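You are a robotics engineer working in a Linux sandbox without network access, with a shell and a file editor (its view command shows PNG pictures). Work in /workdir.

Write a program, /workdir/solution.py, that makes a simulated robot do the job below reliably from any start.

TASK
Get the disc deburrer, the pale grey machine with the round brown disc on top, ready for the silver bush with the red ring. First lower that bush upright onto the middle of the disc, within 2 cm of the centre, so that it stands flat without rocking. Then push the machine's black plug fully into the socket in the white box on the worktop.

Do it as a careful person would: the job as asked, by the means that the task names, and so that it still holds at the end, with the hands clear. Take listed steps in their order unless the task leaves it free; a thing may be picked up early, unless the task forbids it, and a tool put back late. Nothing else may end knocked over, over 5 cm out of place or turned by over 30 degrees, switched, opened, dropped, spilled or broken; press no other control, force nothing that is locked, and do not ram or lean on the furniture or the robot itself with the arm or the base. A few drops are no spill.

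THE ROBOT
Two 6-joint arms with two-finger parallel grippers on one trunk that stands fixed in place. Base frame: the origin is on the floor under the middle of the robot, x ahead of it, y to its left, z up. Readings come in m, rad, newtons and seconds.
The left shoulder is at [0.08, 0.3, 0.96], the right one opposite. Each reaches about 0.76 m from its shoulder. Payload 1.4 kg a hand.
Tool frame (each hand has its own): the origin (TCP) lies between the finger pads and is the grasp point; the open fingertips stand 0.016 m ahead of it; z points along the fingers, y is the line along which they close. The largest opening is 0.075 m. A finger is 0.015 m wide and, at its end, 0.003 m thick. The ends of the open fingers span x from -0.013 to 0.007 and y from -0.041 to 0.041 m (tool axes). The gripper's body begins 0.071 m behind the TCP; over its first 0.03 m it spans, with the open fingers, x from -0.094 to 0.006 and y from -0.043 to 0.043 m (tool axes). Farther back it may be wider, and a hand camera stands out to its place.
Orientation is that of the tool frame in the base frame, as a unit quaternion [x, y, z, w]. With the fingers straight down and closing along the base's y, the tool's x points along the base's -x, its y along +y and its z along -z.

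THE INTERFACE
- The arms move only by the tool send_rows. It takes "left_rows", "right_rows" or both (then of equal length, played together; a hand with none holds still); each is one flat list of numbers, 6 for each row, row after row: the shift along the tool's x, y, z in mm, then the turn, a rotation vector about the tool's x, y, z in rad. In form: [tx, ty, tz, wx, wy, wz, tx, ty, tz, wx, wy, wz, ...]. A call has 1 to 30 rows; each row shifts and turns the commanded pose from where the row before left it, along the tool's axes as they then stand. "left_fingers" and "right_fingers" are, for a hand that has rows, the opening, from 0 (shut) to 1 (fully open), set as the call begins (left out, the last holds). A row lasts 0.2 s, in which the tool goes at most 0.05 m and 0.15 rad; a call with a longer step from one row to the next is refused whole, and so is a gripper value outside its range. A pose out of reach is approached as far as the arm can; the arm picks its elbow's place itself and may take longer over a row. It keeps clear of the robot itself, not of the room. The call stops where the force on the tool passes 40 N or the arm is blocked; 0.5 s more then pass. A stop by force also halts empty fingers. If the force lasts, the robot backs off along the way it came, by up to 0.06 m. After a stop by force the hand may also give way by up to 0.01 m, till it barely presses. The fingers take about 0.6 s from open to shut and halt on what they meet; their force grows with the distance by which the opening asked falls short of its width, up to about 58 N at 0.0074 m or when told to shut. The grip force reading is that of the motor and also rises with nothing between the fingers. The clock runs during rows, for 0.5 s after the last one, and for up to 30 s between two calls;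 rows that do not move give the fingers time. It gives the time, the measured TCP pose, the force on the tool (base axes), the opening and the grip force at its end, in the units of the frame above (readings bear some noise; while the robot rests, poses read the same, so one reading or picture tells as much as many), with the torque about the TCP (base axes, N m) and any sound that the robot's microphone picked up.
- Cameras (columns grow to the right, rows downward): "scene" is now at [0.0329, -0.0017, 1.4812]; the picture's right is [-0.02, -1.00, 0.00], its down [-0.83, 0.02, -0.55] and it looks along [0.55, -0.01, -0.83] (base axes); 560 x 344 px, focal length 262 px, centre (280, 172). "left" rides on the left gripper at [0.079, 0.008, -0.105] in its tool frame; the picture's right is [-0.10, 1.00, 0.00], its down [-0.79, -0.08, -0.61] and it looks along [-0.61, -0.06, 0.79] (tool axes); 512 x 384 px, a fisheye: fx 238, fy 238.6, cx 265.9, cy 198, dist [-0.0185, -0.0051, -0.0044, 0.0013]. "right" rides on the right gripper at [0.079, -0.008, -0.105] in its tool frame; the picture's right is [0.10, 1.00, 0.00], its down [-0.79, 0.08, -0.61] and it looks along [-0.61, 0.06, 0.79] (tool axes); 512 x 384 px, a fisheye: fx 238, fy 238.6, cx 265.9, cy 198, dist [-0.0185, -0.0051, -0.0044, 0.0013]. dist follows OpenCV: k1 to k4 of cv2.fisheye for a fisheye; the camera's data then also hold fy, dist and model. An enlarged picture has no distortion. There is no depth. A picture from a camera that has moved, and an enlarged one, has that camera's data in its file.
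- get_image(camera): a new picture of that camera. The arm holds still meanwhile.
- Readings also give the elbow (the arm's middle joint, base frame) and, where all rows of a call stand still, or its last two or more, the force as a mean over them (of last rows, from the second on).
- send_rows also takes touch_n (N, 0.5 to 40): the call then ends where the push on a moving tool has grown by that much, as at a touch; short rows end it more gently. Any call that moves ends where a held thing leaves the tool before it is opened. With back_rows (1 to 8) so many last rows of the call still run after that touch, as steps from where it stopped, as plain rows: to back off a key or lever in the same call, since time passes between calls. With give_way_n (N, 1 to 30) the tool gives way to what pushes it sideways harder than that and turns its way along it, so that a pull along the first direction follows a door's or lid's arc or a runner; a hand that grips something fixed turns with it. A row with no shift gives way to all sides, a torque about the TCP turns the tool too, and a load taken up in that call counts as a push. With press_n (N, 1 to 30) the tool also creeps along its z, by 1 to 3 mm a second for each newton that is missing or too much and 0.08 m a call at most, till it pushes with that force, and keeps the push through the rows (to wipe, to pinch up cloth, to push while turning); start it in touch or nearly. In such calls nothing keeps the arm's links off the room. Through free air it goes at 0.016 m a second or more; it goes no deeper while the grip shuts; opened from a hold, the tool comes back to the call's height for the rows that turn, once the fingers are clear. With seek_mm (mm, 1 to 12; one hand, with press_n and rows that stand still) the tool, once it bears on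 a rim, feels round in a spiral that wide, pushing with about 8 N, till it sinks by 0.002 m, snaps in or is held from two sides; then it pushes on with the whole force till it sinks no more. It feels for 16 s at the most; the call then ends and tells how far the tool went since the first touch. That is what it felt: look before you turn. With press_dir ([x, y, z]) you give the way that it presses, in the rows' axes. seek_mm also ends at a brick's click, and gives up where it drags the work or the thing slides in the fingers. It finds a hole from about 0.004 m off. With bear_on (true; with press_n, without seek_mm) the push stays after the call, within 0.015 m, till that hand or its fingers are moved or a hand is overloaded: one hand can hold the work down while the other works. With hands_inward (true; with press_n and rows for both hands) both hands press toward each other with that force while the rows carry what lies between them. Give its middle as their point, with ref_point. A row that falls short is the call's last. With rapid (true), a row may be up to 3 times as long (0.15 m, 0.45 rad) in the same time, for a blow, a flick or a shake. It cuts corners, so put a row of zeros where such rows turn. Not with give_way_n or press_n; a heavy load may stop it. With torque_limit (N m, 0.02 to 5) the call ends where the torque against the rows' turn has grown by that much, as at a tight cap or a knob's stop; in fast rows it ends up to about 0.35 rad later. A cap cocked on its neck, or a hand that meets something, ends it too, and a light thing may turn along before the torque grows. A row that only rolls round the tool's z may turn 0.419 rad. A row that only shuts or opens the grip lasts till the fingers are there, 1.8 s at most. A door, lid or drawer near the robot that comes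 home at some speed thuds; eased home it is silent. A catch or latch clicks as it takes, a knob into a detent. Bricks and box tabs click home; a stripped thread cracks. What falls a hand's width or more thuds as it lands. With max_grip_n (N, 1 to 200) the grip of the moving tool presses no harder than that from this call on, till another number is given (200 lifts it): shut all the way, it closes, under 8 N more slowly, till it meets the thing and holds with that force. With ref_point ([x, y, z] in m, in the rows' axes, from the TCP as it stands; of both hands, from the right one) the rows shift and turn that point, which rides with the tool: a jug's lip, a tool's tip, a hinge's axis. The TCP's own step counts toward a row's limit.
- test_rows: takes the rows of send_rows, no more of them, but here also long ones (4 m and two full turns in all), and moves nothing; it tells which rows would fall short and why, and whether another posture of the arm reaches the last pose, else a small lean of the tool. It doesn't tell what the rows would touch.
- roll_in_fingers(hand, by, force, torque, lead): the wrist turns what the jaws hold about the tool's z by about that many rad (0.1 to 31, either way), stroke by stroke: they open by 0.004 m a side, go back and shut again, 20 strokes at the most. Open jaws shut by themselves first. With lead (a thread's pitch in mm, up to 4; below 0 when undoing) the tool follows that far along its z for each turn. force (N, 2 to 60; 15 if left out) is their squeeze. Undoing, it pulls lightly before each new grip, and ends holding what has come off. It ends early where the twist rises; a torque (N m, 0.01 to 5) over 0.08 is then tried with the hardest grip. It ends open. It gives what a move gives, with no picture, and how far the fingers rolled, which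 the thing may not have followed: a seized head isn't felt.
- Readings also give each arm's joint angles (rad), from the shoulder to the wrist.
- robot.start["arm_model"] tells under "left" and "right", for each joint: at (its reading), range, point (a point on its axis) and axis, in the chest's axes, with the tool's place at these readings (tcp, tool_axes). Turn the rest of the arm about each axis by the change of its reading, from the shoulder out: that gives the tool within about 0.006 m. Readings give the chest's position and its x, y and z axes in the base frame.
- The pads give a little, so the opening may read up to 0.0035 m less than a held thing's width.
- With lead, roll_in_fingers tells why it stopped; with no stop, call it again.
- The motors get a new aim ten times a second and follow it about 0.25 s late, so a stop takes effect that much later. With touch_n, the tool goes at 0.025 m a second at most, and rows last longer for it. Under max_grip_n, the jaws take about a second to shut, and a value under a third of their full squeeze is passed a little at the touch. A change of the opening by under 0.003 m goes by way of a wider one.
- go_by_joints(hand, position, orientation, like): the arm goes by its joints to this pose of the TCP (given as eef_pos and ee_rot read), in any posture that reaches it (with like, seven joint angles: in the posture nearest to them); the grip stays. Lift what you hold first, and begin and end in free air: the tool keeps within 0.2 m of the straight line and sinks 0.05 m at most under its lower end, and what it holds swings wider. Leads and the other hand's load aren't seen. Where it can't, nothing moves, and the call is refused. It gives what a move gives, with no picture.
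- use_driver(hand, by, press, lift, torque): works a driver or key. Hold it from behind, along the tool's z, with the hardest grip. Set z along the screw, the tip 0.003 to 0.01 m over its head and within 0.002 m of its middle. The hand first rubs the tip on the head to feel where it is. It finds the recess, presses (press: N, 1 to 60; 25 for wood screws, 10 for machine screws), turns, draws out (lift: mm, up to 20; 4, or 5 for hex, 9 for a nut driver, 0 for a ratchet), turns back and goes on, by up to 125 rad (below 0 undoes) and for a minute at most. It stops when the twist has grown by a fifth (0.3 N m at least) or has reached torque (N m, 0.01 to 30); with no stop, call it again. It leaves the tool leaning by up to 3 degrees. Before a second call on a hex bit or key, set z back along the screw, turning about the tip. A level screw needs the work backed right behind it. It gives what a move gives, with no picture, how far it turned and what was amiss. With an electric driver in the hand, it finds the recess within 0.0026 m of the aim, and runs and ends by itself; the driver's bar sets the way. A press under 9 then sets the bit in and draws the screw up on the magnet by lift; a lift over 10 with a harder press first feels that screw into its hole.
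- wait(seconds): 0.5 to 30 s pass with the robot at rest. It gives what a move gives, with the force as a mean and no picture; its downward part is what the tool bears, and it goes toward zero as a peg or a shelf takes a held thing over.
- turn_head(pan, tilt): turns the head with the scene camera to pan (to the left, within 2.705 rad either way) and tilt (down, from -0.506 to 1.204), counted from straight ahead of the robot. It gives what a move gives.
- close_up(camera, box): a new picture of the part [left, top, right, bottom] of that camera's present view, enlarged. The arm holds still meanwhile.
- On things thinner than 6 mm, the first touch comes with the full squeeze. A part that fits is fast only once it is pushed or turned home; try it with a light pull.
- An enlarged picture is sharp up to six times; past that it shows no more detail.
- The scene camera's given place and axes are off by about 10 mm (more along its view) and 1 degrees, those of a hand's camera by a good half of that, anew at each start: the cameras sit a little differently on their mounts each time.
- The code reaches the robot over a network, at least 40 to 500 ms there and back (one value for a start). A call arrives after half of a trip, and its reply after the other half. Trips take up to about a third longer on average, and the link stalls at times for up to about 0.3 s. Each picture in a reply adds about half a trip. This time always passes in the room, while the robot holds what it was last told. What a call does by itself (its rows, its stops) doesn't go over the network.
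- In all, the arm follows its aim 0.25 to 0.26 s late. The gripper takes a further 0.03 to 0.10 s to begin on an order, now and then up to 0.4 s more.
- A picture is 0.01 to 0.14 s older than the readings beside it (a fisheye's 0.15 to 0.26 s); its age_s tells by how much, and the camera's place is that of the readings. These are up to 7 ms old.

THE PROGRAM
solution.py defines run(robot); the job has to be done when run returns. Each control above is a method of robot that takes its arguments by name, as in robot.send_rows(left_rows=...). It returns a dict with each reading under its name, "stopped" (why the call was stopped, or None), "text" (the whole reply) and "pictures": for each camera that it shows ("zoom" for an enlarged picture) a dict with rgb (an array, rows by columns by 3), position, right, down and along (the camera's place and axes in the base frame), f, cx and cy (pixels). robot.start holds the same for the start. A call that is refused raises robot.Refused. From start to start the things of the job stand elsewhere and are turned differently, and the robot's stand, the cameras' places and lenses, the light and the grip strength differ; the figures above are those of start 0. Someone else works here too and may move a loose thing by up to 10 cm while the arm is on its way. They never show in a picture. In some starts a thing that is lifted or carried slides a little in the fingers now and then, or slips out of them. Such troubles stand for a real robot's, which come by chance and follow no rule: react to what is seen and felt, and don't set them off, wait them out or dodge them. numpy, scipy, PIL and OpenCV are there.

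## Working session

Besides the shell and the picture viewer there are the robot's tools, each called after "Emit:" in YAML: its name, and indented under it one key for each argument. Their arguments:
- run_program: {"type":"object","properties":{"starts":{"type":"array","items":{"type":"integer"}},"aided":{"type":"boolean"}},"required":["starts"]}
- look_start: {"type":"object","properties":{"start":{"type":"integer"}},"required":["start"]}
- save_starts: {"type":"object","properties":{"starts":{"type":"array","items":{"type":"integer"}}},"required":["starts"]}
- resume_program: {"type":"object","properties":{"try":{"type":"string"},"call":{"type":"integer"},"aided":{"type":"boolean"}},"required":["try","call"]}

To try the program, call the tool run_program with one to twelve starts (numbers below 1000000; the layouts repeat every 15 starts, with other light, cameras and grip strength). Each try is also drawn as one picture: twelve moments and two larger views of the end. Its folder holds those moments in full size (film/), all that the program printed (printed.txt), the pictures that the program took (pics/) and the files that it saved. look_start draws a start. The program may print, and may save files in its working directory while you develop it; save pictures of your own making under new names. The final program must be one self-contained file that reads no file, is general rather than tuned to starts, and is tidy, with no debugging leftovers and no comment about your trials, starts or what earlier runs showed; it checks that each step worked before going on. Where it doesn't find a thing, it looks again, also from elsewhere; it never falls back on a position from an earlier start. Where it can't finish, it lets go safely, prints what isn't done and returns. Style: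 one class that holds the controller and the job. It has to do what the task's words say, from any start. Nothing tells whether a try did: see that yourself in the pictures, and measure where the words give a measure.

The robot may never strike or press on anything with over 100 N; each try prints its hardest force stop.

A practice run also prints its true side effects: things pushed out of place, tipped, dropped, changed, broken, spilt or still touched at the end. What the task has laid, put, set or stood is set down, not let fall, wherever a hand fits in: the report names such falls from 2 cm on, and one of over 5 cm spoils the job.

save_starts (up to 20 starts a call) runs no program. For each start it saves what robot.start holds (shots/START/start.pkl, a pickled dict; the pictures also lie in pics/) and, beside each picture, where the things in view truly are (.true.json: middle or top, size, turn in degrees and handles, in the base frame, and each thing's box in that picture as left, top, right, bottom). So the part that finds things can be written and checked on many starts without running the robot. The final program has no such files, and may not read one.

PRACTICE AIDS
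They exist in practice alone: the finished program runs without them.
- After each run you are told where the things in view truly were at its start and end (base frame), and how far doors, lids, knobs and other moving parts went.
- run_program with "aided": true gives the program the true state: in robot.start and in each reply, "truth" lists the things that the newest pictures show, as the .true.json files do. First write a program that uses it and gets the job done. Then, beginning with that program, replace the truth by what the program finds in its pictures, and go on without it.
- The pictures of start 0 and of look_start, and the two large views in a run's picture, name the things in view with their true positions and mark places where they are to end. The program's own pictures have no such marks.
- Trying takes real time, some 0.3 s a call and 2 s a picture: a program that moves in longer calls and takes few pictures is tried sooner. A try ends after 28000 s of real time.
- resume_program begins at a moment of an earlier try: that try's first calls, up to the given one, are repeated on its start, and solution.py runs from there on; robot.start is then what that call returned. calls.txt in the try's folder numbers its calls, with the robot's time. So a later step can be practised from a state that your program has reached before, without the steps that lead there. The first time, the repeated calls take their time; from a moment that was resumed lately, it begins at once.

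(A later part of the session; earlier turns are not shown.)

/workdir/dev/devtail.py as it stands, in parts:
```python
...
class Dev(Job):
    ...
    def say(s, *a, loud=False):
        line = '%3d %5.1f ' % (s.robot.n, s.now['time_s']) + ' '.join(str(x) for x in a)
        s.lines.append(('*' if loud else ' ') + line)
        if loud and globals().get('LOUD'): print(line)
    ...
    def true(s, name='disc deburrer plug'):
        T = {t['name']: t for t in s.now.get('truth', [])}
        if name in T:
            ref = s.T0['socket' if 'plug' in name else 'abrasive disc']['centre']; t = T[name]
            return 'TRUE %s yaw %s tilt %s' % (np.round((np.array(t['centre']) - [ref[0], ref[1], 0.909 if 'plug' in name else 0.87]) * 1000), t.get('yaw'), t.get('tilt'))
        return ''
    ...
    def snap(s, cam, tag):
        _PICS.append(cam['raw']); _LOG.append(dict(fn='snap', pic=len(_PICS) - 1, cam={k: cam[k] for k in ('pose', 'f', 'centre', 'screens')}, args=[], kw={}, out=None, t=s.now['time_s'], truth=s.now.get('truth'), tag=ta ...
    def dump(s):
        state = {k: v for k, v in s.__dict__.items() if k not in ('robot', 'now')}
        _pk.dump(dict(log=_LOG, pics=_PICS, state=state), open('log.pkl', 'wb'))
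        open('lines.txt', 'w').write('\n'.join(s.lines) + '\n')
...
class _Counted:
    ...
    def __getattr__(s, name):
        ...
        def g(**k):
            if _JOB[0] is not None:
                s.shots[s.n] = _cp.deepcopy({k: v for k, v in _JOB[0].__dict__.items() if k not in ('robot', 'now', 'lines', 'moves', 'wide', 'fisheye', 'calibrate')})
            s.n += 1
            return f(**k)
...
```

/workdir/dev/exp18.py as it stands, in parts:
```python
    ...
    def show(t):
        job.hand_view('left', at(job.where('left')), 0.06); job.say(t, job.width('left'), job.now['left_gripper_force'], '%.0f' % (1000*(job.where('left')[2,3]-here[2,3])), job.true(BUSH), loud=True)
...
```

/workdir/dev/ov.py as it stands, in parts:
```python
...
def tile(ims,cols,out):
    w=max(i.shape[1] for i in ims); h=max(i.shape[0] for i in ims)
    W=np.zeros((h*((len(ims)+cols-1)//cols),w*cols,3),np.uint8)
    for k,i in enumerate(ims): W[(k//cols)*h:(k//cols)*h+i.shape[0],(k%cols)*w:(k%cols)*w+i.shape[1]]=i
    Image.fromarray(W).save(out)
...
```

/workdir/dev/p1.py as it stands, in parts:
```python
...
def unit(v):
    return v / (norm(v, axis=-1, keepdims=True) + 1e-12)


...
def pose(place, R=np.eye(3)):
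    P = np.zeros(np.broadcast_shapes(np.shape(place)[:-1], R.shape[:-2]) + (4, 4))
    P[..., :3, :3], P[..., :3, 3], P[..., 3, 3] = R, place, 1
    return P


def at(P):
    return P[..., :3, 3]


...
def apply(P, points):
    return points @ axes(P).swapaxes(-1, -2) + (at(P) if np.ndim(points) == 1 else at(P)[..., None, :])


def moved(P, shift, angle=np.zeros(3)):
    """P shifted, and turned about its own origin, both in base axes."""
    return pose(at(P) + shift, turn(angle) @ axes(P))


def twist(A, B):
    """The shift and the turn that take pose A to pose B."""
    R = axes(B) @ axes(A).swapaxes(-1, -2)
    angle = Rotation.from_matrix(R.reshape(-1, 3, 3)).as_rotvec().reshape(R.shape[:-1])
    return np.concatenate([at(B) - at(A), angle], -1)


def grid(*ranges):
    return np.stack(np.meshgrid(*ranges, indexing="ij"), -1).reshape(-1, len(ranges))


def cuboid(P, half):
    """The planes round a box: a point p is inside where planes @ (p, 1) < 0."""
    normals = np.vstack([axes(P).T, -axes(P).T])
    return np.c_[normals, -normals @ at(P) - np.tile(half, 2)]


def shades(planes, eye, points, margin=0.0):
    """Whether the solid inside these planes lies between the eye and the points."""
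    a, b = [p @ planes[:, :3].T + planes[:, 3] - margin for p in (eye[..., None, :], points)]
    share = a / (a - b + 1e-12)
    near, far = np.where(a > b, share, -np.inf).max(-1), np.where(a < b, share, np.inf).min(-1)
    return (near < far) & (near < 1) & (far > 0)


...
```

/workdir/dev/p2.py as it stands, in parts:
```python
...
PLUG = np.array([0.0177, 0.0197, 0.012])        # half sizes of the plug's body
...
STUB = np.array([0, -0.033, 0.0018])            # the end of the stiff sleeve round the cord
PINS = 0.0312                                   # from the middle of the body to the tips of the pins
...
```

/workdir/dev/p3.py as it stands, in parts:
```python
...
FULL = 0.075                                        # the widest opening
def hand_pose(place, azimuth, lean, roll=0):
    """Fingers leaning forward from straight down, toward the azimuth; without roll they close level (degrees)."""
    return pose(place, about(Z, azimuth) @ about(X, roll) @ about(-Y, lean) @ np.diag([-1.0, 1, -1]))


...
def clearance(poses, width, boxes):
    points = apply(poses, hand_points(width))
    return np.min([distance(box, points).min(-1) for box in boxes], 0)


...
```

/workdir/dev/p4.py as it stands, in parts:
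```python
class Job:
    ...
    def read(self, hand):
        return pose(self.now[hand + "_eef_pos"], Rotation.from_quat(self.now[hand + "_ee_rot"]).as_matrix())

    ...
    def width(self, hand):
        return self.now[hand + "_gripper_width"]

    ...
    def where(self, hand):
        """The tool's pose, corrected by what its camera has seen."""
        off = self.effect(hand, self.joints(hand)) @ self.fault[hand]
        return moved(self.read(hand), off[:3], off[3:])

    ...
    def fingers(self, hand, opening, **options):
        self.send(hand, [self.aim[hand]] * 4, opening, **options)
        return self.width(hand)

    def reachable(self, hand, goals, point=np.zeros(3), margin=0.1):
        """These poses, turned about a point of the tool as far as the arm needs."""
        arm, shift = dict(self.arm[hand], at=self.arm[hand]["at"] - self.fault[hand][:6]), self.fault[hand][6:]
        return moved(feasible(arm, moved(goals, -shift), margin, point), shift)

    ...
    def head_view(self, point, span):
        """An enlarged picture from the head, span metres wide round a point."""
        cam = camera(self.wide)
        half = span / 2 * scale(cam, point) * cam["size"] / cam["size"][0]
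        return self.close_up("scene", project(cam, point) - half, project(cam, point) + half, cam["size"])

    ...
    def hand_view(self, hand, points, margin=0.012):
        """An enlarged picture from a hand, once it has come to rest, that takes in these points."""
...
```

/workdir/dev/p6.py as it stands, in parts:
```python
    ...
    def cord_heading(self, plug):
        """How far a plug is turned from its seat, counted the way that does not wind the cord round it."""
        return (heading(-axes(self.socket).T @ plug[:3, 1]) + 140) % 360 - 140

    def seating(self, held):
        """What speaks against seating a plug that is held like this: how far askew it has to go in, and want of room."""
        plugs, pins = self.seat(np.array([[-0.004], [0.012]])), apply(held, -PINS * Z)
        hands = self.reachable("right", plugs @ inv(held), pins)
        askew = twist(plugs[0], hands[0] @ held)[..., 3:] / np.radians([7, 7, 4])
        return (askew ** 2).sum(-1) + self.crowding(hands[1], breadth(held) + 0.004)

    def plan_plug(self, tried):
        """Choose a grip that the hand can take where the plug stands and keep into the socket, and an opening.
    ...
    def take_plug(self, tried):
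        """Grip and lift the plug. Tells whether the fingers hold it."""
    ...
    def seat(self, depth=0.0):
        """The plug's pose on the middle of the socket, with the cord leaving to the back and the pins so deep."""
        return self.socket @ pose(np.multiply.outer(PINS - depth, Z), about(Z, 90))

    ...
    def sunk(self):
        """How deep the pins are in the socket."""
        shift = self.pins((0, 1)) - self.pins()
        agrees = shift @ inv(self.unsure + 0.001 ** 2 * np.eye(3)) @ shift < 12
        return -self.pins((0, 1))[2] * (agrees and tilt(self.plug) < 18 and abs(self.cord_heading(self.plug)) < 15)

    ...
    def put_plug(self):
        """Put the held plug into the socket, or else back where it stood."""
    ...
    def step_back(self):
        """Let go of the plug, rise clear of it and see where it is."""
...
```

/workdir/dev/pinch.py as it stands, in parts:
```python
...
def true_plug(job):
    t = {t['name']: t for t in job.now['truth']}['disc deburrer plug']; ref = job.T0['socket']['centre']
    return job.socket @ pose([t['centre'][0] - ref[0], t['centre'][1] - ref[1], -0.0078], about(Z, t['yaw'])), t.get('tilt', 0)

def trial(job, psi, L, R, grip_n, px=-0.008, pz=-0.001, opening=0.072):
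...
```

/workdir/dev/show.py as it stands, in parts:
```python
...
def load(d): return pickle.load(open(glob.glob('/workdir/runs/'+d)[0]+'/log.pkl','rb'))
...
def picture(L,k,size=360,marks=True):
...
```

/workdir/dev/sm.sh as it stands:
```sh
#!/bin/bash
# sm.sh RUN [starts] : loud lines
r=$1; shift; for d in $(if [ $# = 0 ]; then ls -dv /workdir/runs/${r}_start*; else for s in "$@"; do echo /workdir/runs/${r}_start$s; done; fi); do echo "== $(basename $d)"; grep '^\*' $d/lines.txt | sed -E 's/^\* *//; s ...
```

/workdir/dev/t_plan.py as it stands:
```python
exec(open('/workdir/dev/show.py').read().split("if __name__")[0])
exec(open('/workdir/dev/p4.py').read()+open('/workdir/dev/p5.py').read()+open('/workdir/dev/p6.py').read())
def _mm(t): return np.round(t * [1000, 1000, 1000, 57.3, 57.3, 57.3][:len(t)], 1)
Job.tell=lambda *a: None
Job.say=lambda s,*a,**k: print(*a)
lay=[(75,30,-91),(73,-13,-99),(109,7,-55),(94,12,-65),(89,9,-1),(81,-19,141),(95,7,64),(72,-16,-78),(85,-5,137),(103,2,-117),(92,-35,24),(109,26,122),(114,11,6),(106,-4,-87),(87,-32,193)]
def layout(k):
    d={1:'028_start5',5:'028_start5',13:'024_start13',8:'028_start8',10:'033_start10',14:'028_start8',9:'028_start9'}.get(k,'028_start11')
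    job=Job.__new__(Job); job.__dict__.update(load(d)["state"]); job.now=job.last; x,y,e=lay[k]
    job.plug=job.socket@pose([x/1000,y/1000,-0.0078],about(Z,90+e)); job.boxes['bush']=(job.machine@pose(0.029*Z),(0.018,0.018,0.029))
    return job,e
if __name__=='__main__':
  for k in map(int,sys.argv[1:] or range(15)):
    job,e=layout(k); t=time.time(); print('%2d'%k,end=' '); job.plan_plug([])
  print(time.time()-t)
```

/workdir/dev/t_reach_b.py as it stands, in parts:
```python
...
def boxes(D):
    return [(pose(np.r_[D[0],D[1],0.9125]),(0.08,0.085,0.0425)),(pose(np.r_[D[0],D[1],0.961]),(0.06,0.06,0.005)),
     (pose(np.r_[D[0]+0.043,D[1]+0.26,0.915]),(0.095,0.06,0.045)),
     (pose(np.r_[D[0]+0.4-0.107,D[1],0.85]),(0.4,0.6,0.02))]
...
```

```bash
cd /workdir/dev; export OMP_NUM_THREADS=1; sed -i '1s/.*/exec(open("\/workdir\/dev\/t_plan.py").read().rsplit("if __name__",1)[0])/' t_g.py; time python3 t_g.py 14 11 5 8
```

```text
layout 14
c1.6 psi 81 R  9 L 10 px-22 pz 12 conf13 n[  0 100   0] short0/2 ask[ 1 -2  0] pad 4/-11 stub 2 gap 10/6 cord 99
c1.7 psi 84 R  9 L 15 px-22 pz 12 conf11 n[  0 100   0] short0/2 ask[ 1 -3  0] pad 4/-10 stub 2 gap 11/9 cord 99
c1.7 psi 78 R  9 L 10 px-22 pz 12 conf15 n[  0 100   0] short0/2 ask[ 1 -2  0] pad 4/-11 stub 2 gap 11/6 cord 99
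c1.7 psi 78 R  9 L  0 px-22 pz 12 conf15 n[  0 100   0] short0/0 ask[0 0 0] pad 3/-8 stub 2 gap 9/19 cord 99
c2.3 psi 57 R  3 L -5 px -5 pz 14 conf 3 n[53 85  0] short0/4 ask[ 1 -2  0] pad 3/7 stub 2 gap 4/20 cord 99
c2.4 psi 90 R  9 L 20 px-24 pz 12 conf 9 n[  0 100   0] short0/2 ask[ 2 -5  0] pad 3/4 stub 2 gap 11/8 cord 99
c2.4 psi 57 R  0 L -5 px -3 pz 16 conf 0 n[54 84  0] short0/5 ask[ 1 -2  0] pad 3/6 stub 2 gap 2/22 cord 99
c2.5 psi 90 R  9 L 15 px-22 pz 14 conf 9 n[  0 100   0] short0/1 ask[ 1 -3  0] pad 2/3 stub 1 gap 11/9 cord 99
layout 11
c0.8 psi 51 R  9 L 50 px  4 pz 12 conf 9 n[61 79  0] short0/1 ask[0 0 0] pad 6/1 stub 6 gap 12/6 cord 13
c0.9 psi 51 R  6 L 55 px  6 pz 12 conf 6 n[62 79  0] short0/1 ask[0 0 0] pad 5/0 stub 5 gap 13/5 cord 10
c1.5 psi 57 R  0 L 55 px  6 pz 12 conf 0 n[54 84  0] short0/1 ask[0 0 0] pad 4/5 stub 2 gap 13/6 cord 20
c1.7 psi 57 R  3 L 55 px  6 pz 12 conf 3 n[53 85  0] short0/0 ask[ 1 -1  0] pad 3/5 stub 1 gap 13/6 cord 23
c3.1 psi 51 R 12 L 45 px -3 pz  4 conf 0 n[62 76 21] short0/2 ask[ 3 -7  1] pad 6/8 stub 7 gap 5/-1 cord 6
c3.2 psi 48 R 12 L 45 px -1 pz  4 conf 0 n[65 73 21] short1/3 ask[ 2 -5  1] pad 5/7 stub 7 gap 6/-2 cord 4
c4.5 psi 39 R 18 L 45 px  4 pz  4 conf 0 n[74 60 31] short0/2 ask[ 2 -4  0] pad 2/2 stub 99 gap 6/-4 cord 0
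c4.5 psi 39 R 18 L 40 px  4 pz  2 conf 0 n[74 60 31] short2/4 ask[ 2 -6  1] pad 2/2 stub 99 gap 3/-0 cord 2
layout 5
layout 8
c0.6 psi  9 R 12 L 10 px-17 pz 12 conf15 n[100   0   0] short0/0 ask[0 0 0] pad 6/-20 stub 99 gap 11/15 cord 99
c0.8 psi 48 R  6 L 30 px  0 pz 12 conf 6 n[67 74  0] short0/1 ask[0 0 0] pad 8/4 stub 8 gap 2/14 cord 99
c0.8 psi 48 R  6 L 35 px  2 pz 12 conf 6 n[67 74  0] short0/0 ask[0 0 0] pad 8/4 stub 8 gap 2/12 cord 99
c1.2 psi 39 R  9 L 35 px  0 pz  6 conf10 n[83 56  0] short0/1 ask[0 0 0] pad 5/6 stub 99 gap 2/9 cord 99
c1.2 psi 39 R  9 L 40 px  0 pz  6 conf10 n[83 56  0] short0/0 ask[0 0 0] pad 5/6 stub 99 gap 2/7 cord 99
c1.5 psi 57 R  0 L 40 px  4 pz 14 conf 0 n[54 84  0] short0/0 ask[0 0 0] pad 4/5 stub 2 gap 5/13 cord 99
c1.6 psi 57 R  0 L 45 px  4 pz 14 conf 0 n[54 84  0] short0/0 ask[0 0 0] pad 3/4 stub 3 gap 4/10 cord 99
c2.0 psi 42 R 12 L 30 px  2 pz  2 conf 0 n[73 65 21] short0/0 ask[0 0 0] pad 4/6 stub 99 gap -0/2 cord 99
real	2m9.412s
user	2m5.178s
sys	0m2.640s
```

```bash
cd /workdir/dev; export OMP_NUM_THREADS=1; cat > t_h.py <<'E'
exec(open('/workdir/dev/t_g.py').read().rsplit("if __name__",1)[0])
k=int(sys.argv[1]); job,e=layout(k)
print('socket',at(job.socket).round(3))
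psis=np.arange(56,92,5); Ls=np.arange(30,71,5) if k!=14 else np.arange(-20,31,5)
for R in map(int,sys.argv[2:]):
    print('R',R,'L',Ls)
    for psi in psis:
        H=hand_pose(np.array([0,-0.007,0.002])+0*Ls[:,None],-psi-90+0*Ls,Ls,-R+0*Ls)@pose([0,0,-0.008])
        T=job.plug@H; short=np.degrees(norm(twist(T,job.reachable('right',T,margin=0.07)),axis=1))
        plugs=job.seat(np.array([[0.0]])); held=inv(H)
        hands=job.reachable('right',plugs@H,apply(held,-PINS*Z)); ask=np.degrees(twist(plugs[0],hands[0]@held)[:,3:])
        gs=clearance(moved(hands[0],-0.006*Z),0.06,job.boxes.values()); gt=clearance(T,0.064,job.boxes.values())
        eye=at(hands[0]@job.mount['right']); 
        vis=[(~shades(cuboid(*job.boxes['case']),E,apply(job.socket,grid((-.04,-.02,0,.02,.04),(-.04,-.02,0,.02,.04),[0])))).mean() for E in eye]
        print('psi%2d '%psi+' '.join('%2.0f/%2.0f/%3.0f/%1.0f'%(a,norm(b),1e3*c,9*d) for a,b,c,d in zip(short,ask,np.minimum(gs,gt),vis)))
E
python3 t_h.py 11 0 10 20; python3 t_h.py 14 0 10
```

```text
socket [ 0.54 -0.15  0.91]
R 0 L [30 35 40 45 50 55 60 65 70]
psi56 15/ 5/ -7/8 12/ 4/ -4/7  9/ 3/ -1/7  5/ 2/  1/6  2/ 1/  5/6  0/ 1/  3/6  0/ 0/ -2/6  0/ 0/ -6/6  0/ 0/-18/6
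psi61 14/ 6/-10/7 10/ 6/ -7/6  7/ 5/ -4/5  3/ 5/ -1/5  0/ 5/  2/5  0/ 5/  5/5  0/ 5/  4/5  0/ 6/ -6/5  0/ 7/-18/5
psi66 13/ 8/-12/6  9/ 8/ -9/5  5/ 8/ -7/4  1/ 9/ -4/4  0/ 9/ -1/4  0/10/ -1/4  0/11/ -1/4  0/12/ -6/4  0/13/-18/4
psi71 12/10/-14/6  8/11/-11/5  3/11/ -9/3  0/12/ -6/3  0/13/ -6/3  0/14/ -6/3  0/16/ -8/3  0/17/ -9/3  0/19/-18/3
psi76 11/12/-16/6  6/13/-13/5  2/14/-11/3  0/15/ -8/3  0/17/ -6/3  0/19/-13/3  0/21/-16/2  0/23/-17/2  0/25/-18/2
psi81 10/14/-17/6  5/15/-15/5  1/17/-13/3  0/19/-10/2  0/21/ -8/2  0/23/ -6/2  0/25/-11/2  0/27/-15/2  0/29/-20/2
psi86 10/16/-18/6  5/18/-16/6  0/20/-14/5  0/22/-12/2  0/24/-10/2  0/26/ -8/2  0/28/-13/2  0/30/-14/2  0/33/-18/2
psi91  9/18/-18/5  4/20/-16/5  0/22/-15/4  0/24/-13/4  0/26/-12/4  0/29/-15/2  0/32/-13/0  0/35/-15/0  0/38/-18/0
R 10 L [30 35 40 45 50 55 60 65 70]
psi56  8/13/-13/7  5/12/-11/7  1/11/ -7/7  0/10/ -3/7  0/ 9/  1/7  0/ 8/  1/7  0/ 8/ -3/7  0/ 7/ -9/7  0/ 6/-21/7
psi61  7/15/-13/7  4/15/-11/7  0/14/-10/6  0/14/ -7/6  0/13/ -3/6  0/13/  1/6  0/13/  0/6  0/13/ -9/6  0/12/-21/6
psi66  7/17/-15/6  3/17/-13/6  0/17/-10/5  0/17/ -8/5  0/17/ -7/5  0/17/ -3/5  0/18/ -0/5  0/18/ -9/5  0/19/-21/5
psi71  6/19/-17/6  2/19/-15/5  0/20/-13/5  0/20/-10/4  0/21/ -8/4  0/22/ -7/4  0/23/ -3/4  0/24/ -9/4  0/25/-21/4
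psi76  6/21/-19/6  2/22/-17/6  0/22/-15/4  0/23/-13/3  0/25/-10/3  0/26/ -8/3  0/27/ -8/3  0/29/ -9/3  0/30/-21/3
psi81  6/22/-21/8  2/24/-19/6  0/25/-17/5  0/26/-15/3  0/28/-13/3  0/30/-11/3  0/31/-12/3  0/33/-16/3  0/35/-21/3
psi86  6/24/-22/8  2/26/-21/6  0/27/-19/5  0/29/-17/3  0/31/-15/2  0/33/-13/2  0/35/-13/2  0/37/-12/2  0/38/-21/2
psi91  7/26/-23/7  2/27/-22/5  0/30/-20/5  0/32/-19/5  0/33/-17/3  0/35/-15/2  0/37/-16/2  0/40/-12/2  0/42/-21/2
R 20 L [30 35 40 45 50 55 60 65 70]
psi56  0/22/-18/8  0/21/-14/8  0/20/-10/7  0/19/ -7/7  0/17/ -4/7  0/16/ -3/7  0/15/ -6/8  0/13/-11/8  0/12/-22/8
psi61  0/24/-21/7  0/23/-18/7  0/23/-14/7  0/22/-10/7  0/21/ -6/7  0/21/ -4/7  0/20/ -7/7  0/19/-11/7  0/18/-22/7
psi66  0/26/-23/7  0/26/-21/6  0/26/-18/6  0/25/-14/6  0/25/-11/6  0/25/ -7/6  0/25/ -7/6  0/25/-11/6  0/24/-22/7
psi71  1/28/-23/6  0/28/-21/6  0/28/-20/5  0/29/-18/5  0/29/-15/5  0/29/-11/5  0/29/ -7/5  0/30/-11/5  0/30/-22/5
psi76  2/29/-23/8  0/30/-21/6  0/31/-20/5  0/31/-19/4  0/32/-18/4  0/33/-15/4  0/34/-12/4  0/35/-11/4  0/36/-22/4
psi81  2/31/-24/8  0/32/-22/6  0/33/-21/5  0/34/-19/4  0/35/-18/3  0/37/-18/3  0/38/-16/3  0/39/-12/3  0/40/-22/3
psi86  3/32/-26/8  0/34/-24/6  0/35/-23/6  0/37/-21/5  0/38/-19/3  0/40/-18/3  0/41/-18/3  0/43/-16/3  0/45/-22/3
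psi91  5/34/-26/8  0/35/-25/8  0/37/-24/6  0/39/-23/6  0/41/-21/3  0/43/-19/2  0/44/-19/2  0/46/-18/2  0/48/-22/2
socket [ 0.5  -0.13  0.93]
R 0 L [-20 -15 -10  -5   0   5  10  15  20  25  30]
psi56  0/ 8/-22/9  0/ 7/-17/9  0/ 5/-12/9  1/ 4/ -4/9  4/ 3/  2/9  7/ 2/  6/9 10/ 1/  7/9 14/ 0/  8/9 17/ 0/  8/9 20/ 0/  9/8 24/ 0/ 10/8
psi61  0/ 6/-22/9  0/ 5/-20/9  0/ 4/-12/9  1/ 3/ -4/9  3/ 2/  0/9  5/ 2/  4/9  8/ 1/  5/9 11/ 0/  5/9 14/ 0/  6/8 17/ 0/  7/8 20/ 0/  8/6
psi66  0/ 4/-24/9  0/ 3/-21/9  0/ 3/-12/9  2/ 2/ -4/9  4/ 2/ -0/9  6/ 2/  2/9  8/ 1/  3/9 10/ 1/  3/9 12/ 1/  4/8 14/ 1/  4/8 17/ 1/  5/6
psi71  0/ 2/-26/9  0/ 2/-21/9  2/ 1/-12/9  3/ 1/ -4/9  5/ 1/ -1/9  6/ 1/ -1/9  8/ 2/ -1/9  9/ 2/ -0/9 11/ 2/  1/8 13/ 3/  2/8 15/ 3/  3/6
psi76  2/ 0/-26/9  3/ 0/-21/9  3/ 0/-12/9  4/ 0/ -4/9  5/ 1/ -3/9  6/ 1/ -3/9  8/ 2/ -2/9  9/ 3/ -0/7 10/ 3/  1/7 12/ 4/  2/7 14/ 6/  3/6
psi81  5/ 0/-26/9  5/ 0/-21/9  5/ 0/-12/9  6/ 0/ -4/9  6/ 0/ -3/9  7/ 1/ -3/9  8/ 2/ -2/9  9/ 3/ -0/7  9/ 5/  0/7 11/ 6/  1/6 12/ 8/  1/5
psi86  7/ 0/-20/9  7/ 0/-17/9  7/ 0/-12/9  7/ 0/ -4/9  7/ 0/ -3/9  7/ 1/ -3/9  8/ 3/ -2/9  8/ 4/ -0/7  9/ 6/ -0/7  9/ 8/ -0/7 10/ 9/  0/5
psi91 10/ 0/-20/9  9/ 0/-14/9  9/ 0/-11/9  8/ 0/ -4/9  8/ 0/ -2/9  8/ 1/ -2/9  8/ 3/ -2/9  8/ 5/ -0/7  8/ 7/ -0/7  8/ 9/ -0/7  8/11/ -0/5
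R 10 L [-20 -15 -10  -5   0   5  10  15  20  25  30]
psi56  0/17/-15/9  0/15/-12/9  0/14/ -3/9  2/13/ -2/9  4/12/ -1/9  7/11/  2/9  9/10/  4/9 12/ 9/  6/9 15/ 8/  8/9 19/ 7/  9/8 22/ 6/ 10/8
psi61  0/15/-19/9  0/14/-12/9  0/13/ -4/9  0/12/ -3/9  0/11/ -1/9  0/11/  2/9  3/10/  4/9  6/10/  5/9  9/ 9/  6/8 13/ 9/  6/8 16/ 8/  7/6
psi66  0/13/-21/9  0/12/-12/9  0/12/ -5/9  0/11/ -4/9  0/11/ -2/9  0/11/  0/9  0/11/  2/9  1/10/  3/9  3/10/  4/8  7/10/  4/8 10/10/  5/6
psi71  0/11/-21/9  0/11/-12/9  0/11/ -7/9  0/11/ -4/9  0/11/ -2/9  0/11/ -1/9  0/11/ -1/9  0/11/ -0/9  2/12/  0/8  4/12/  1/8  6/12/  2/6
psi76  0/ 9/-21/9  0/ 9/-12/9  0/ 9/ -7/9  0/10/ -4/9  0/10/ -2/9  0/11/ -2/9  0/11/ -2/9  0/12/ -2/9  1/13/ -2/8  2/13/ -2/8  4/14/ -2/6
psi81  0/ 7/-21/9  0/ 7/-12/9  0/ 8/ -7/9  0/ 9/ -4/9  0/10/ -2/9  0/10/ -3/9  0/11/ -3/9  0/12/ -3/9  0/14/ -3/7  1/15/ -3/7  2/16/ -3/5
psi86  0/ 4/-21/9  0/ 5/-13/9  0/ 7/ -7/9  0/ 8/ -4/9  0/ 9/ -2/9  0/10/ -2/9  0/12/ -3/9  0/13/ -3/9  0/14/ -3/7  0/16/ -3/7  0/18/ -3/7
psi91  0/ 2/-17/9  0/ 4/-13/9  0/ 5/ -7/9  0/ 7/ -4/9  0/ 8/ -2/9  0/10/ -2/9  0/12/ -2/9  0/13/ -2/9  0/15/ -2/7  0/17/ -2/7  0/19/ -3/7
```

```bash
cd /workdir/dev; export OMP_NUM_THREADS=1; cat > fixed.py <<'E'

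_a=np.radians(np.arange(0,360,30))
HULL=np.vstack([grid((-1,1),(-1,1),(-1,1))*PLUG, STUB+0.0053*np.c_[np.cos(_a),0*_a,np.sin(_a)]])
TIP=[True]
def breadth(held):
    return np.ptp(apply(held, HULL if TIP[0] else HULL[:8])[..., 1], axis=-1)
def fixed(job, psi, L, R, f, z, spare=0.012, tip=True, final=None):
    TIP[0]=tip
    def rel(psi, L, R):
        H=hand_pose(0*Z,-psi-90,L,-R); y=(HULL if tip else HULL[:8])@H[:3,1]
        ahead=unit(np.cross(H[:3,1],Z)); up=np.cross(ahead,H[:3,1])
        return moved(H,f*ahead+z*up+(y.max()+y.min())/2*H[:3,1])@pose([-0.007,0,-0.016])
    G=rel(psi,L,R); F=rel(*final) if final else G
    def plan(tried):
        job.plug_held=inv(F); grip=job.plug@G; opening=min(FULL,breadth(inv(G))+spare)
        job.say('fixed e %.0f short %.1f gap %.1f open %.0f seat %.2f'%(job.cord_heading(job.plug),np.degrees(norm(twist(grip,job.reachable('right',grip,margin=0.05)))),1000*clearance(grip,opening,job.boxes.values()),1000*opening,job.seating(inv(F)[None])[0]),loud=True)
        return grip,opening
    job.plan_plug=plan
    job.holds_plug=lambda: 0.03<job.width('right')<0.062
    try:
        if job.take_plug([]):
            job.put_plug()
        job.step_back()
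        job.say('sunk %.1f'%(1000*job.sunk()),job.true(),loud=True)
    finally:
        del job.plan_plug, job.holds_plug
E
sed -i "s/'wide', 'fisheye', 'calibrate')/'wide', 'fisheye', 'calibrate', 'plan_plug', 'holds_plug')/" devtail.py
cat fixed.py - <<'E' | bash mk.sh
RESUME=('058_start14',69)
def main(job):
    fixed(job, 68, 0, 6, -0.001, -0.011, 0.012, final=(68,0,0))
E
grep -n "" ../runs/058_start14/lines.txt | sed -n '/plan e/,+6p' | cut -c1-170 | head -20
```

```text
28:* 63 100.2 plan e 193 swivel -58 lean 0 h -11 yaw 0 roll -5 az 136 open 66 gap 1.0 short 0.1 seat 0.40 cost 3.46 [0. 0. 5.] 5487
29:  66 113.1 settle right True 0 [ 0.9 -0.8  4.2  0.7 -0.4 -0.7] lead [-0.4  0.8 -4.3 -0.6  0.5  0.6]
30:  68 114.2 bearings right True 0.90 0.57 [-1.3 -1.9  2.3 -0.1  0.2 -0. ]
31:  69 114.2 plug hover 0.66 1.00 w29 [ 88.1 -31.5 -17.7] yaw -77 tilt 10 TRUE [ 87. -32. -18.] yaw -77.0 tilt 7
32:* 69 114.2 plan e 192 swivel -58 lean 0 h -11 yaw 0 roll 0 az 135 open 64 gap 1.5 short 0.0 seat 0.35 cost 2.63 [0. 0. 5.] 5489
33:  73 124.9 settle right True 3 [ 0.6  0.1  3.5  0.2 -0.   0. ] lead [-0.4 -0.9 -9.4 -0.3  0.9  0. ]
34:  75 126.1 bearings right True 0.89 0.52 [-0.   1.5  1.  -0.1 -0.2  0.1]
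48:* 94 157.0 plan e 127 swivel 0 lean 10 h -6 yaw 0 roll 0 az 120 open 47 gap 7.5 short 0.0 seat 0.09 cost 0.81 [-0.   1.   9.9] 17293
49:  96 200.6 settle right True 0 [ 0.4 -1.4  1.9 -0.1 -0.3 -0.4] lead [ 0.7  1.8 -2.1  0.2  0.3  0.3]
50:  98 202.0 bearings right True 0.89 0.53 [ 2.8  0.2 -0.1  0.1  0.  -0.4]
51:  99 202.0 plug hover 0.49 1.00 w6 [ 95.6 -79.2 -18.3] yaw 142 tilt 40 TRUE [104. -61. -28.] yaw -150.0 tilt 40
52:*100 207.7 open TRUE [104. -61. -28.] yaw -150.0 tilt 40
53: 104 216.0 bearings right True 0.83 0.47 [-1.4 -2.   0.5 -0.7 -0.1  0.4]
54: 105 216.0 plug left 0.31 1.00 w4 [ 1.2  0.  11.5] yaw 89 tilt 6 TRUE [104. -61. -28.] yaw -150.0 tilt 40
60:*110 222.3 plan e 121 swivel 0 lean 15 h -6 yaw 0 roll 0 az 121 open 47 gap 2.2 short 0.0 seat 0.10 cost 0.75 [-0.   1.6  9.8] 18879
61: 112 267.2 settle right True 0 [ 0.1 -0.6  2.6  0.5 -0.1 -0.3] lead [ 0.8  0.9 -2.9 -0.4  0.1  0.2]
62: 114 268.5 bearings right True 0.89 0.60 [ 1.4  0.1 -0.2  0.1  0.  -0.3]
63: 115 268.5 plug hover 0.57 1.00 w9 [ 91.5 -80.1 -16.5] yaw 150 tilt 33 TRUE [104. -61. -28.] yaw -150.0 tilt 40
64:*115 268.5 plan e 69 swivel 0 lean 60 h -4 yaw -12 roll 15 az 54 open 60 gap 14.7 short 0.0 seat 0.16 cost 2.68 [-0.   5.2  4. ] 24987
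65: 118 284.4 settle right True 0 [ 1.6  0.8  4.3 -0.5 -0.7  0.1] lead [-0.9 -0.6 -4.5  0.7  0.8 -0.2]
```

Emit:
resume_program:
  try: "058_start14"
  call: 69
  aided: true

```text
start 14: the program ran to its end; ended at 220 s after 64 calls; force stops 0; side effects: none; picture: runs/062_start14/film.png
truly, at the start (base frame, m): red-ringed short bush middle [0.5, 0.163, 0.899], turned 71.0 degrees; abrasive disc middle [0.547, 0.0, 0.961], turned to 0.0 degrees (shut 0.0, open 360.0); disc deburrer plug middle [0.594, -0.179, 0.891], turned -77.0 degrees; socket middle [0.507, -0.147, 0.898], turned 90.0 degrees; disc deburrer cord middle [0.583, -0.143, 0.89]; suction head middle [0.545, -0.53, 0.89], turned 90.0 degrees; vent button middle [0.545, -0.53, 0.922], slid to -0.0 (shut 0.0, open 0.003); reject bin middle [0.59, 0.26, 0.915], turned 90.0 degrees; machined bush middle [0.75, -0.142, 0.902], turned 90.0 degrees; finished part carrier middle [0.75, -0.11, 0.876], turned 90.0 degrees; square cover plate middle [0.826, -0.31, 0.871], turned 86.0 degrees; square cover plate middle [0.828, -0.415, 0.871], turned 91.0 degrees; black nest plate middle [0.449, -0.737, 0.8], turned 90.0 degrees; machined bush middle [0.818, -0.142, 0.902], turned 90.0 degrees
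truly, at the end (base frame, m): red-ringed short bush middle [0.549, -0.002, 0.995], turned 55.0 degrees; abrasive disc middle [0.547, 0.0, 0.961], turned to -0.1 degrees (shut 0.0, open 360.0); disc deburrer plug middle [0.507, -0.147, 0.918], turned 90.0 degrees; socket middle [0.507, -0.147, 0.898], turned 90.0 degrees; disc deburrer cord middle [0.575, -0.134, 0.904]; reject bin middle [0.59, 0.26, 0.915], turned 90.0 degrees; machined bush middle [0.75, -0.142, 0.902], turned 90.0 degrees; finished part carrier middle [0.75, -0.11, 0.876], turned 90.0 degrees; machined bush middle [0.818, -0.142, 0.902], turned 90.0 degrees; machined bush middle [0.818, -0.077, 0.902], turned 90.0 degrees; square cover plate middle [0.826, -0.31, 0.871], turned 86.0 degrees; suction head middle [0.545, -0.53, 0.89], turned 90.0 degrees; parts scale middle [0.82, 0.09, 0.879], turned 90.0 degrees; square cover plate middle [0.828, -0.415, 0.871], turned 91.0 degrees
truly, parts that move: abrasive disc turns from 0 (shut) to 360 (open) degrees: 0 at the start, -0.1 to 0 on the way, -0.1 at the end; vent button slides from 0 (shut) to 3 (open) mm: -0 at the start, -0 to -0 on the way, -0 at the end
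```

```bash
cd /workdir/dev; W=140 bash sm.sh 062; grep -E 'plug (lifted|over|aim|pushed|across)|held' ../runs/062_start14/lines.txt | cut -c1-130; python3 show.py 260 '062_start14@2:12'
```

```text
== 062_start14
69 fixed e 192 short 0 gap -8 open 70 seat 0.31
75 fixed e 193 short 0 gap -6.5 open 70 seat 0.32
92 width 56.2 for 57.5 T [100 -36 -17] yaw -99 tilt 10
95 seating 0.31
119 aimed [-0.1 -0.2 3.2] T [-1 0 25] yaw 90 tilt 1
127 pushed 10 [-0.1 -0.2 -12.9] sunk 12.9 T [0 0 9] yaw 90 tilt 1
128 open T [0 0 9] yaw 90 tilt 1
133 sunk 13.5 T [0 0 9] yaw 90 tilt 1
  95 151.0 plug lifted 0.48 0.95 w8 [ 91.4 -31.7  29.9] yaw -90 tilt 10 TRUE [ 89. -32.  20.] yaw -99.0 tilt 11
 106 178.5 plug over 0.25 0.85 w-1 [ 5.2  0.3 33.5] yaw 87 tilt 3 TRUE [10.  0. 24.] yaw 68.0 tilt 30
 107 178.5 plug over 0.73 0.95 w25 [10.2  1.  21.9] yaw 68 tilt 32 TRUE [10.  0. 24.] yaw 68.0 tilt 30
 107 178.5 held [-5.6  6.3 13.1 -6.2 30.4 20.7] 0.0544
 108 178.5 plug across 0.62 0.71 w0 [10.7  0.2 21.2] yaw 67 tilt 32 TRUE [ 9.  1. 24.] yaw 67.0 tilt 31
 115 194.0 plug aim 0.85 0.93 w37 [-4.2  0.  25.9] yaw 90 tilt 4 TRUE [-4.  0. 27.] yaw 89.0 tilt 5
 115 194.0 held [ 1.6 -0.5 -0.2  2.9  5.  -0.7] 0.0536
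 116 194.0 plug across 0.83 0.40 w0 [-4.  -0.6 25.3] yaw 90 tilt 5 TRUE [-4.  0. 27.] yaw 89.0 tilt 5
 126 207.8 plug pushed 0.85 0.77 w27 [ 0.  -0.1  8. ] yaw 92 tilt 0 TRUE [0. 0. 9.] yaw 90.0 tilt 1
 126 207.8 held [ 0.1 -0.1  0.6 -0.6  0.1 -0.9] 0.0536
 127 207.8 plug across 0.77 0.36 w0 [ 0.3 -0.   8. ] yaw 90 tilt 1 TRUE [0. 0. 9.] yaw 90.0 tilt 1
```

View /workdir/dev/t.png

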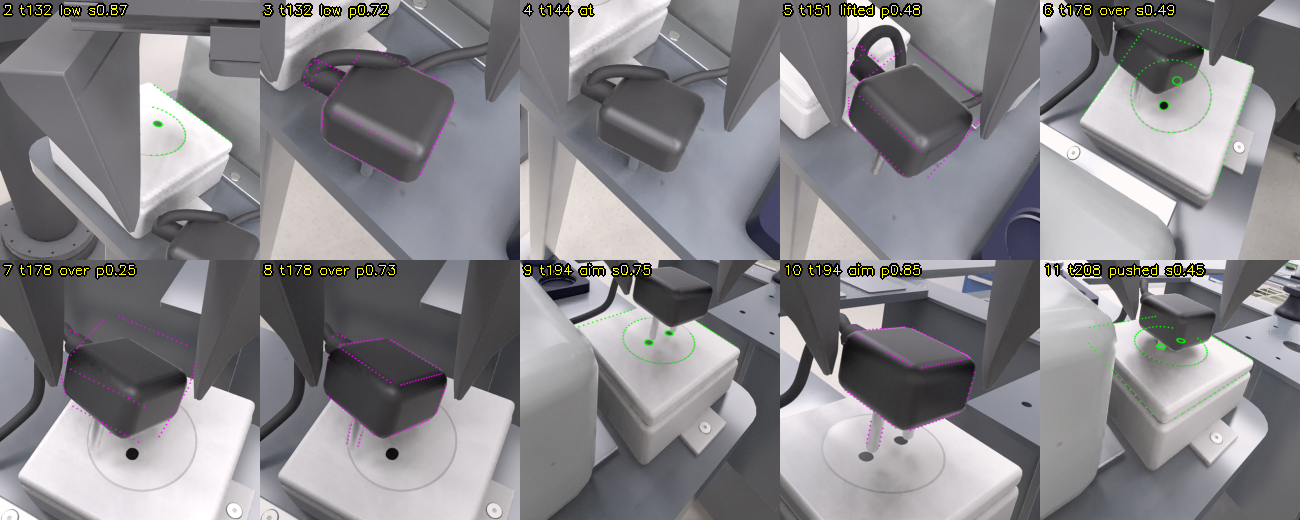

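```bash
cd /workdir/dev; export OMP_NUM_THREADS=1; cat > t_k.py <<'E'
exec(open('/workdir/dev/t_plan.py').read().rsplit("if __name__",1)[0])
orig=plug_grips
for k in map(int,sys.argv[1].split(',')):
  for sw in map(int,sys.argv[2:]):
    def plug_grips():
        g,s,c=orig(); u=s==sw; return g[u],s[u],c[u]
    job,e=layout(k)
    try: job.plan_plug([])
    except ValueError: print(sw,'none')
E
python3 t_k.py 14 -90 -58 -64 | cut -c1-140;  python3 t_k.py 7 90 53 48 0| cut -c1-140
```

```text
plan e 193 swivel -90 lean 20 h -8 yaw 0 roll 10 az 104 open 55 gap 9.6 short 0.0 seat 1.52 cost 4.53 [27.9  0.   6.6] 2525
plan e 193 swivel -58 lean 5 h -8 yaw 0 roll 5 az 136 open 66 gap -0.8 short 0.0 seat 0.31 cost 3.26 [-0.1 -0.   8. ] 770
plan e 193 swivel -64 lean 0 h -14 yaw 0 roll 5 az 130 open 65 gap -3.4 short 0.0 seat 0.36 cost 3.50 [0. 0. 2.] 792
plan e -78 swivel 90 lean 40 h -4 yaw -6 roll -10 az 5 open 58 gap 2.4 short 0.0 seat 0.13 cost 1.71 [-22.9   0.    8.6] 4004
plan e -78 swivel 53 lean 40 h -7 yaw 0 roll 0 az -26 open 65 gap 4.1 short 0.0 seat 0.24 cost 1.64 [-0.5  0.4  4.8] 736
plan e -78 swivel 48 lean 30 h -9 yaw 0 roll -10 az -31 open 68 gap 1.0 short 0.0 seat 0.26 cost 2.06 [-0.4  0.3  4.9] 732
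plan e -78 swivel -0 lean 20 h -8 yaw 0 roll -20 az -79 open 53 gap -7.2 short 0.0 seat 0.19 cost 1.93 [-0.   2.1  6.6] 10424
```

```bash
cd /workdir/dev; cat <<'E' | bash mk.sh
RESUME=('058_start14',69)
_orig=plug_grips
def plug_grips():
    g,s,c=_orig(); u=s==-90; return g[u],s[u],c[u]
def main(job):
    if job.take_plug([]):
        job.put_plug()
    job.step_back()
    job.say('sunk %.1f'%(1000*job.sunk()),job.true(),loud=True)
E
```

```text
(no output)
```

Emit:
resume_program:
  try: "058_start14"
  call: 69
  aided: true

```text
start 14: the program ran to its end; ended at 168 s after 30 calls; force stops 0; side effects: none; picture: runs/063_start14/film.png
truly, at the start (base frame, m): red-ringed short bush middle [0.5, 0.163, 0.899], turned 71.0 degrees; abrasive disc middle [0.547, 0.0, 0.961], turned to 0.0 degrees (shut 0.0, open 360.0); disc deburrer plug middle [0.594, -0.179, 0.891], turned -77.0 degrees; socket middle [0.507, -0.147, 0.898], turned 90.0 degrees; disc deburrer cord middle [0.583, -0.143, 0.89]; suction head middle [0.545, -0.53, 0.89], turned 90.0 degrees; vent button middle [0.545, -0.53, 0.922], slid to -0.0 (shut 0.0, open 0.003); reject bin middle [0.59, 0.26, 0.915], turned 90.0 degrees; machined bush middle [0.75, -0.142, 0.902], turned 90.0 degrees; finished part carrier middle [0.75, -0.11, 0.876], turned 90.0 degrees; square cover plate middle [0.826, -0.31, 0.871], turned 86.0 degrees; square cover plate middle [0.828, -0.415, 0.871], turned 91.0 degrees; black nest plate middle [0.449, -0.737, 0.8], turned 90.0 degrees; machined bush middle [0.818, -0.142, 0.902], turned 90.0 degrees
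truly, at the end (base frame, m): red-ringed short bush middle [0.549, -0.002, 0.995], turned 55.0 degrees; abrasive disc middle [0.547, 0.0, 0.961], turned to -0.1 degrees (shut 0.0, open 360.0); disc deburrer plug middle [0.574, -0.202, 0.888], turned -146.0 degrees; socket middle [0.507, -0.147, 0.898], turned 90.0 degrees; disc deburrer cord middle [0.593, -0.141, 0.897]; reject bin middle [0.59, 0.26, 0.915], turned 90.0 degrees; suction head middle [0.545, -0.53, 0.89], turned 90.0 degrees; machined bush middle [0.75, -0.142, 0.902], turned 90.0 degrees; finished part carrier middle [0.75, -0.11, 0.876], turned 90.0 degrees; square cover plate middle [0.826, -0.31, 0.871], turned 86.0 degrees; machined bush middle [0.818, -0.142, 0.902], turned 90.0 degrees; square cover plate middle [0.828, -0.415, 0.871], turned 91.0 degrees
truly, parts that move: abrasive disc turns from 0 (shut) to 360 (open) degrees: 0 at the start, -0.1 to 0 on the way, -0.1 at the end; vent button slides from 0 (shut) to 3 (open) mm: -0 at the start, -0 to -0 on the way, -0 at the end; deburrer power button slides from 0 (shut) to 3 (open) mm: -0 at the start, -0 to -0 on the way, -0 at the end
the plug is not to be seen
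```

```bash
cd /workdir/dev; W=140 bash sm.sh 063; grep -E 'plug (lifted|over|aim|pushed|across)|held' ../runs/063_start14/lines.txt | cut -c1-130; python3 show.py 260 '063_start14@2:12'
```

```text
== 063_start14
69 plan e 192 swivel -90 lean 20 h -8 yaw 0 roll 5 az 102 open 53 cost 4.43 [27.9 0 6.6] 2482
75 plan e 194 swivel -90 lean 20 h -8 yaw 0 roll 5 az 104 open 53 cost 4.34 [27.9 0 6.6] 2482
88 width 0 for 39.4 T [81 -27 -23] yaw -137 tilt 45
89 open T [63 -35 -23] yaw -172 tilt 45
99 GAVE UP the plug is not to be seen
```

View /workdir/dev/t.png

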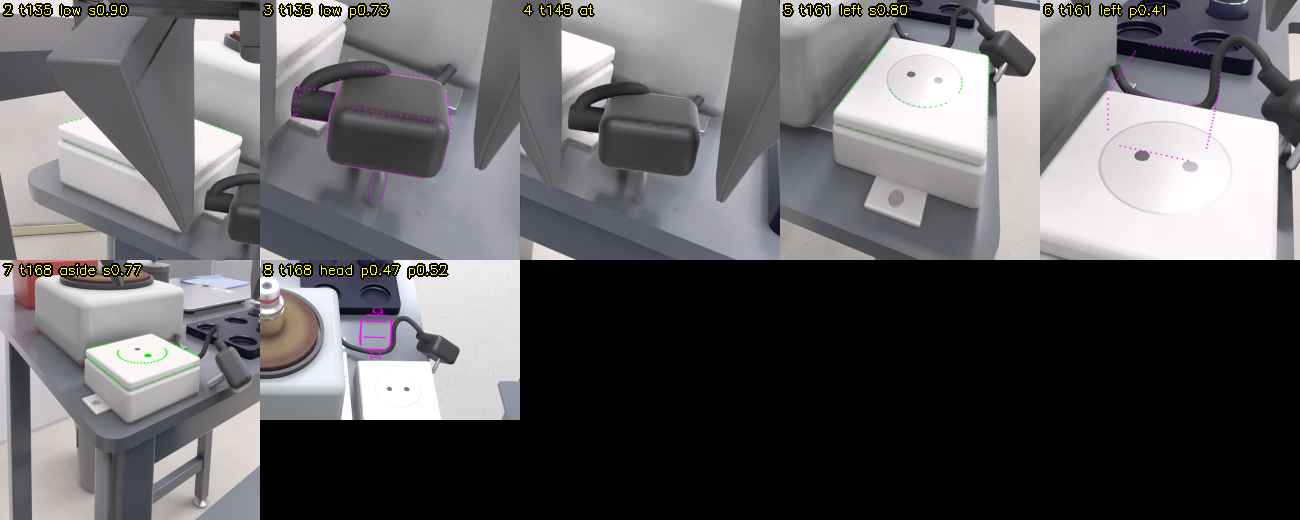

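```bash
cd /workdir/dev; grep -E ' at |settle' ../runs/063_start14/lines.txt | cut -c1-140 | head; cat pinch.py - <<'E' | bash mk.sh
RESUME=('048_start10',64)
def main(job):
    for px,pz in ((-0.002,0.004),(-0.012,-0.002),(-0.018,-0.004),(-0.024,-0.008)):
        trial(job, 48, 30, 0, 200, px, pz, 0.068)
E
```

```text
  72 120.3 settle right True 1 [ 0.6 -0.3  2.5 -0.3 -0.2 -0.1] lead [ 0.4 -0.3  3.   0.7 -0.2 -0.2]
  79 133.6 settle right False 3 [-1.6 -0.3 -8.2 -0.5  1.1  0.1] lead [ 1.4  1.4  1.2 -0.2 -0.   0.2]
  84 141.4 settle right True 2 [ 0.2 -0.3  0.3 -0.1  0.2  0.2] lead [-0.2  2.1 -3.4  0.1  0.8 -0.2]
  85 143.6 settle right True 1 [-1.5 -0.6 -0.7 -0.2  0.9 -0.3] lead [ 1.   2.7  0.3  0.2 -0.2  0.1]
  85 143.6 at TRUE [ 87. -32. -18.] yaw -77.0 tilt 7
```

Emit:
resume_program:
  try: "048_start10"
  call: 64
  aided: true

```text
start 10: the program ran to its end; ended at 228 s after 85 calls; force stops 0; side effects: deburrer cord is still touched; picture: runs/064_start10/film.png
truly, at the start (base frame, m): red-ringed short bush middle [0.524, 0.077, 0.899], turned 143.0 degrees; abrasive disc middle [0.547, -0.05, 0.961], turned to 0.0 degrees (shut 0.0, open 360.0); disc deburrer plug middle [0.599, -0.232, 0.891], turned 114.0 degrees; socket middle [0.507, -0.197, 0.898], turned 90.0 degrees; disc deburrer cord middle [0.617, -0.189, 0.887]; reject bin middle [0.59, 0.21, 0.915], turned 90.0 degrees; suction head middle [0.545, -0.58, 0.89], turned 90.0 degrees; vent button middle [0.545, -0.58, 0.922], slid to -0.0 (shut 0.0, open 0.003); machined bush middle [0.75, -0.192, 0.902], turned 90.0 degrees; finished part carrier middle [0.75, -0.16, 0.876], turned 90.0 degrees; square cover plate middle [0.826, -0.36, 0.871], turned 86.0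 degrees; machined bush middle [0.818, -0.192, 0.902], turned 90.0 degrees
truly, at the end (base frame, m): red-ringed short bush middle [0.539, -0.045, 0.995], turned 153.0 degrees; abrasive disc middle [0.547, -0.05, 0.961], turned to 0.1 degrees (shut 0.0, open 360.0); disc deburrer plug middle [0.611, -0.231, 0.891], turned 127.0 degrees; socket middle [0.507, -0.197, 0.898], turned 90.0 degrees; disc deburrer cord middle [0.621, -0.184, 0.887]; machined bush middle [0.75, -0.192, 0.902], turned 90.0 degrees; finished part carrier middle [0.75, -0.16, 0.876], turned 90.0 degrees; machined bush middle [0.818, -0.192, 0.902], turned 90.0 degrees; machined bush middle [0.818, -0.127, 0.902], turned 90.0 degrees; reject bin middle [0.59, 0.21, 0.915], turned 90.0 degrees; square cover plate middle [0.826, -0.36, 0.871], turned 86.0 degrees; square cover plate middle [0.828, -0.465, 0.871], turned 91.0 degrees; parts scale middle [0.82, 0.04, 0.879], turned 90.0 degrees; suction head middle [0.545, -0.58, 0.89], turned 90.0 degrees; vent button middle [0.545, -0.58, 0.922], slid to -0.0 (shut 0.0, open 0.003)
truly, parts that move: abrasive disc turns from 0 (shut) to 360 (open) degrees: 0 at the start, 0 to 0.1 on the way, 0.1 at the end; vent button slides from 0 (shut) to 3 (open) mm: -0 at the start, -0 to -0 on the way, -0 at the end
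```

```bash
cd /workdir/dev; W=160 bash sm.sh 064; python3 - <<'E'
exec(open('/workdir/dev/show.py').read().split("if __name__")[0])
L=load('064_start10'); ims=[picture(L,e['pic'],320) for e in L['log'] if e['fn']=='snap']
L=load('063_start14'); 
tile(ims,4,'t.png')
E
```

```text
== 064_start10
78 TRIAL 48 30 0 200 w0 53.8 miss [-0.3 -0.3 -2.3] T [92 -35 -18] yaw 114 tilt 2
82 -> [52.9 52.9] T [91 -35 -17] yaw 114 tilt 2 TRUE [91 -35 -17] yaw 114 tilt 2
99 TRIAL 48 30 0 200 w0 53.8 miss [0.1 0.4 1.9] T [91 -35 -18] yaw 114 tilt 2
103 -> [52.9 52.9] T [91 -34 -18] yaw 114 tilt 2 TRUE [91 -34 -18] yaw 114 tilt 2
120 TRIAL 48 30 0 200 w0 53.6 miss [1.4 -0.2 6 ] T [91 -34 -18] yaw 114 tilt 3
124 -> [52.6 52.6] T [92 -32 -18] yaw 113 tilt 2 TRUE [92 -32 -18] yaw 113 tilt 2
142 TRIAL 48 30 0 200 w0 53.6 miss [1.3 0.4 9.9] T [91 -33 -18] yaw 114 tilt 8
146 -> [51.8 51.8] T [99 -30 -18] yaw 111 tilt 3 TRUE [99 -30 -18] yaw 111 tilt 3
```

View /workdir/dev/t.png

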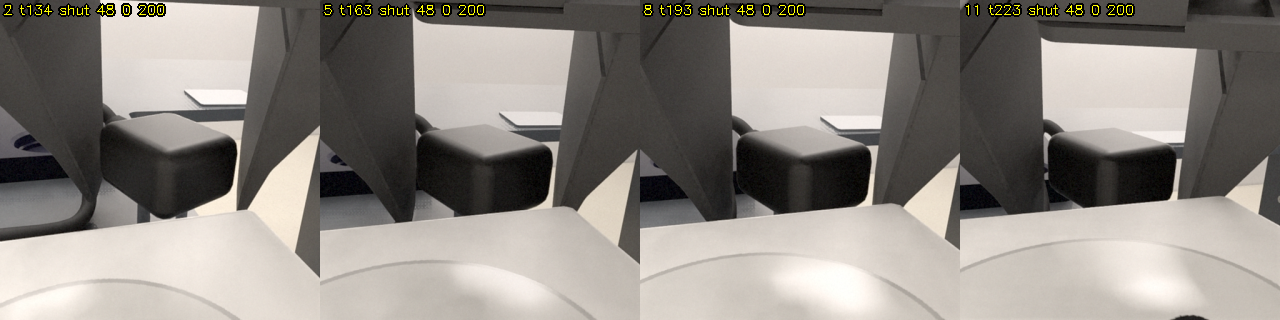

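```bash
cd /workdir/dev; cat pinch.py - <<'E' | bash mk.sh
RESUME=('063_start14',86)
def main(job):
    cam=job.head_view(at(job.plug)+0.02*Z,0.16); job.snap(cam,'side')
    job.hand_view("right", at(job.plug), 0.05)
    import pickle; pickle.dump(dict(here=job.where('right'),width=job.width('right'),plug=job.plug,true=true_plug(job)),open('x.pkl','wb'))
    for w in (0.048,0.044,0.041,0.038,0.034):
        job.fingers("right", w)
        job.snap(job.hand_view("right", at(job.plug), 0.05), 'w %.0f'%(w*1000)); job.say(w,job.width('right'),job.now['right_gripper_force'],job.true(),loud=True)
E
```

```text
(no output)
```

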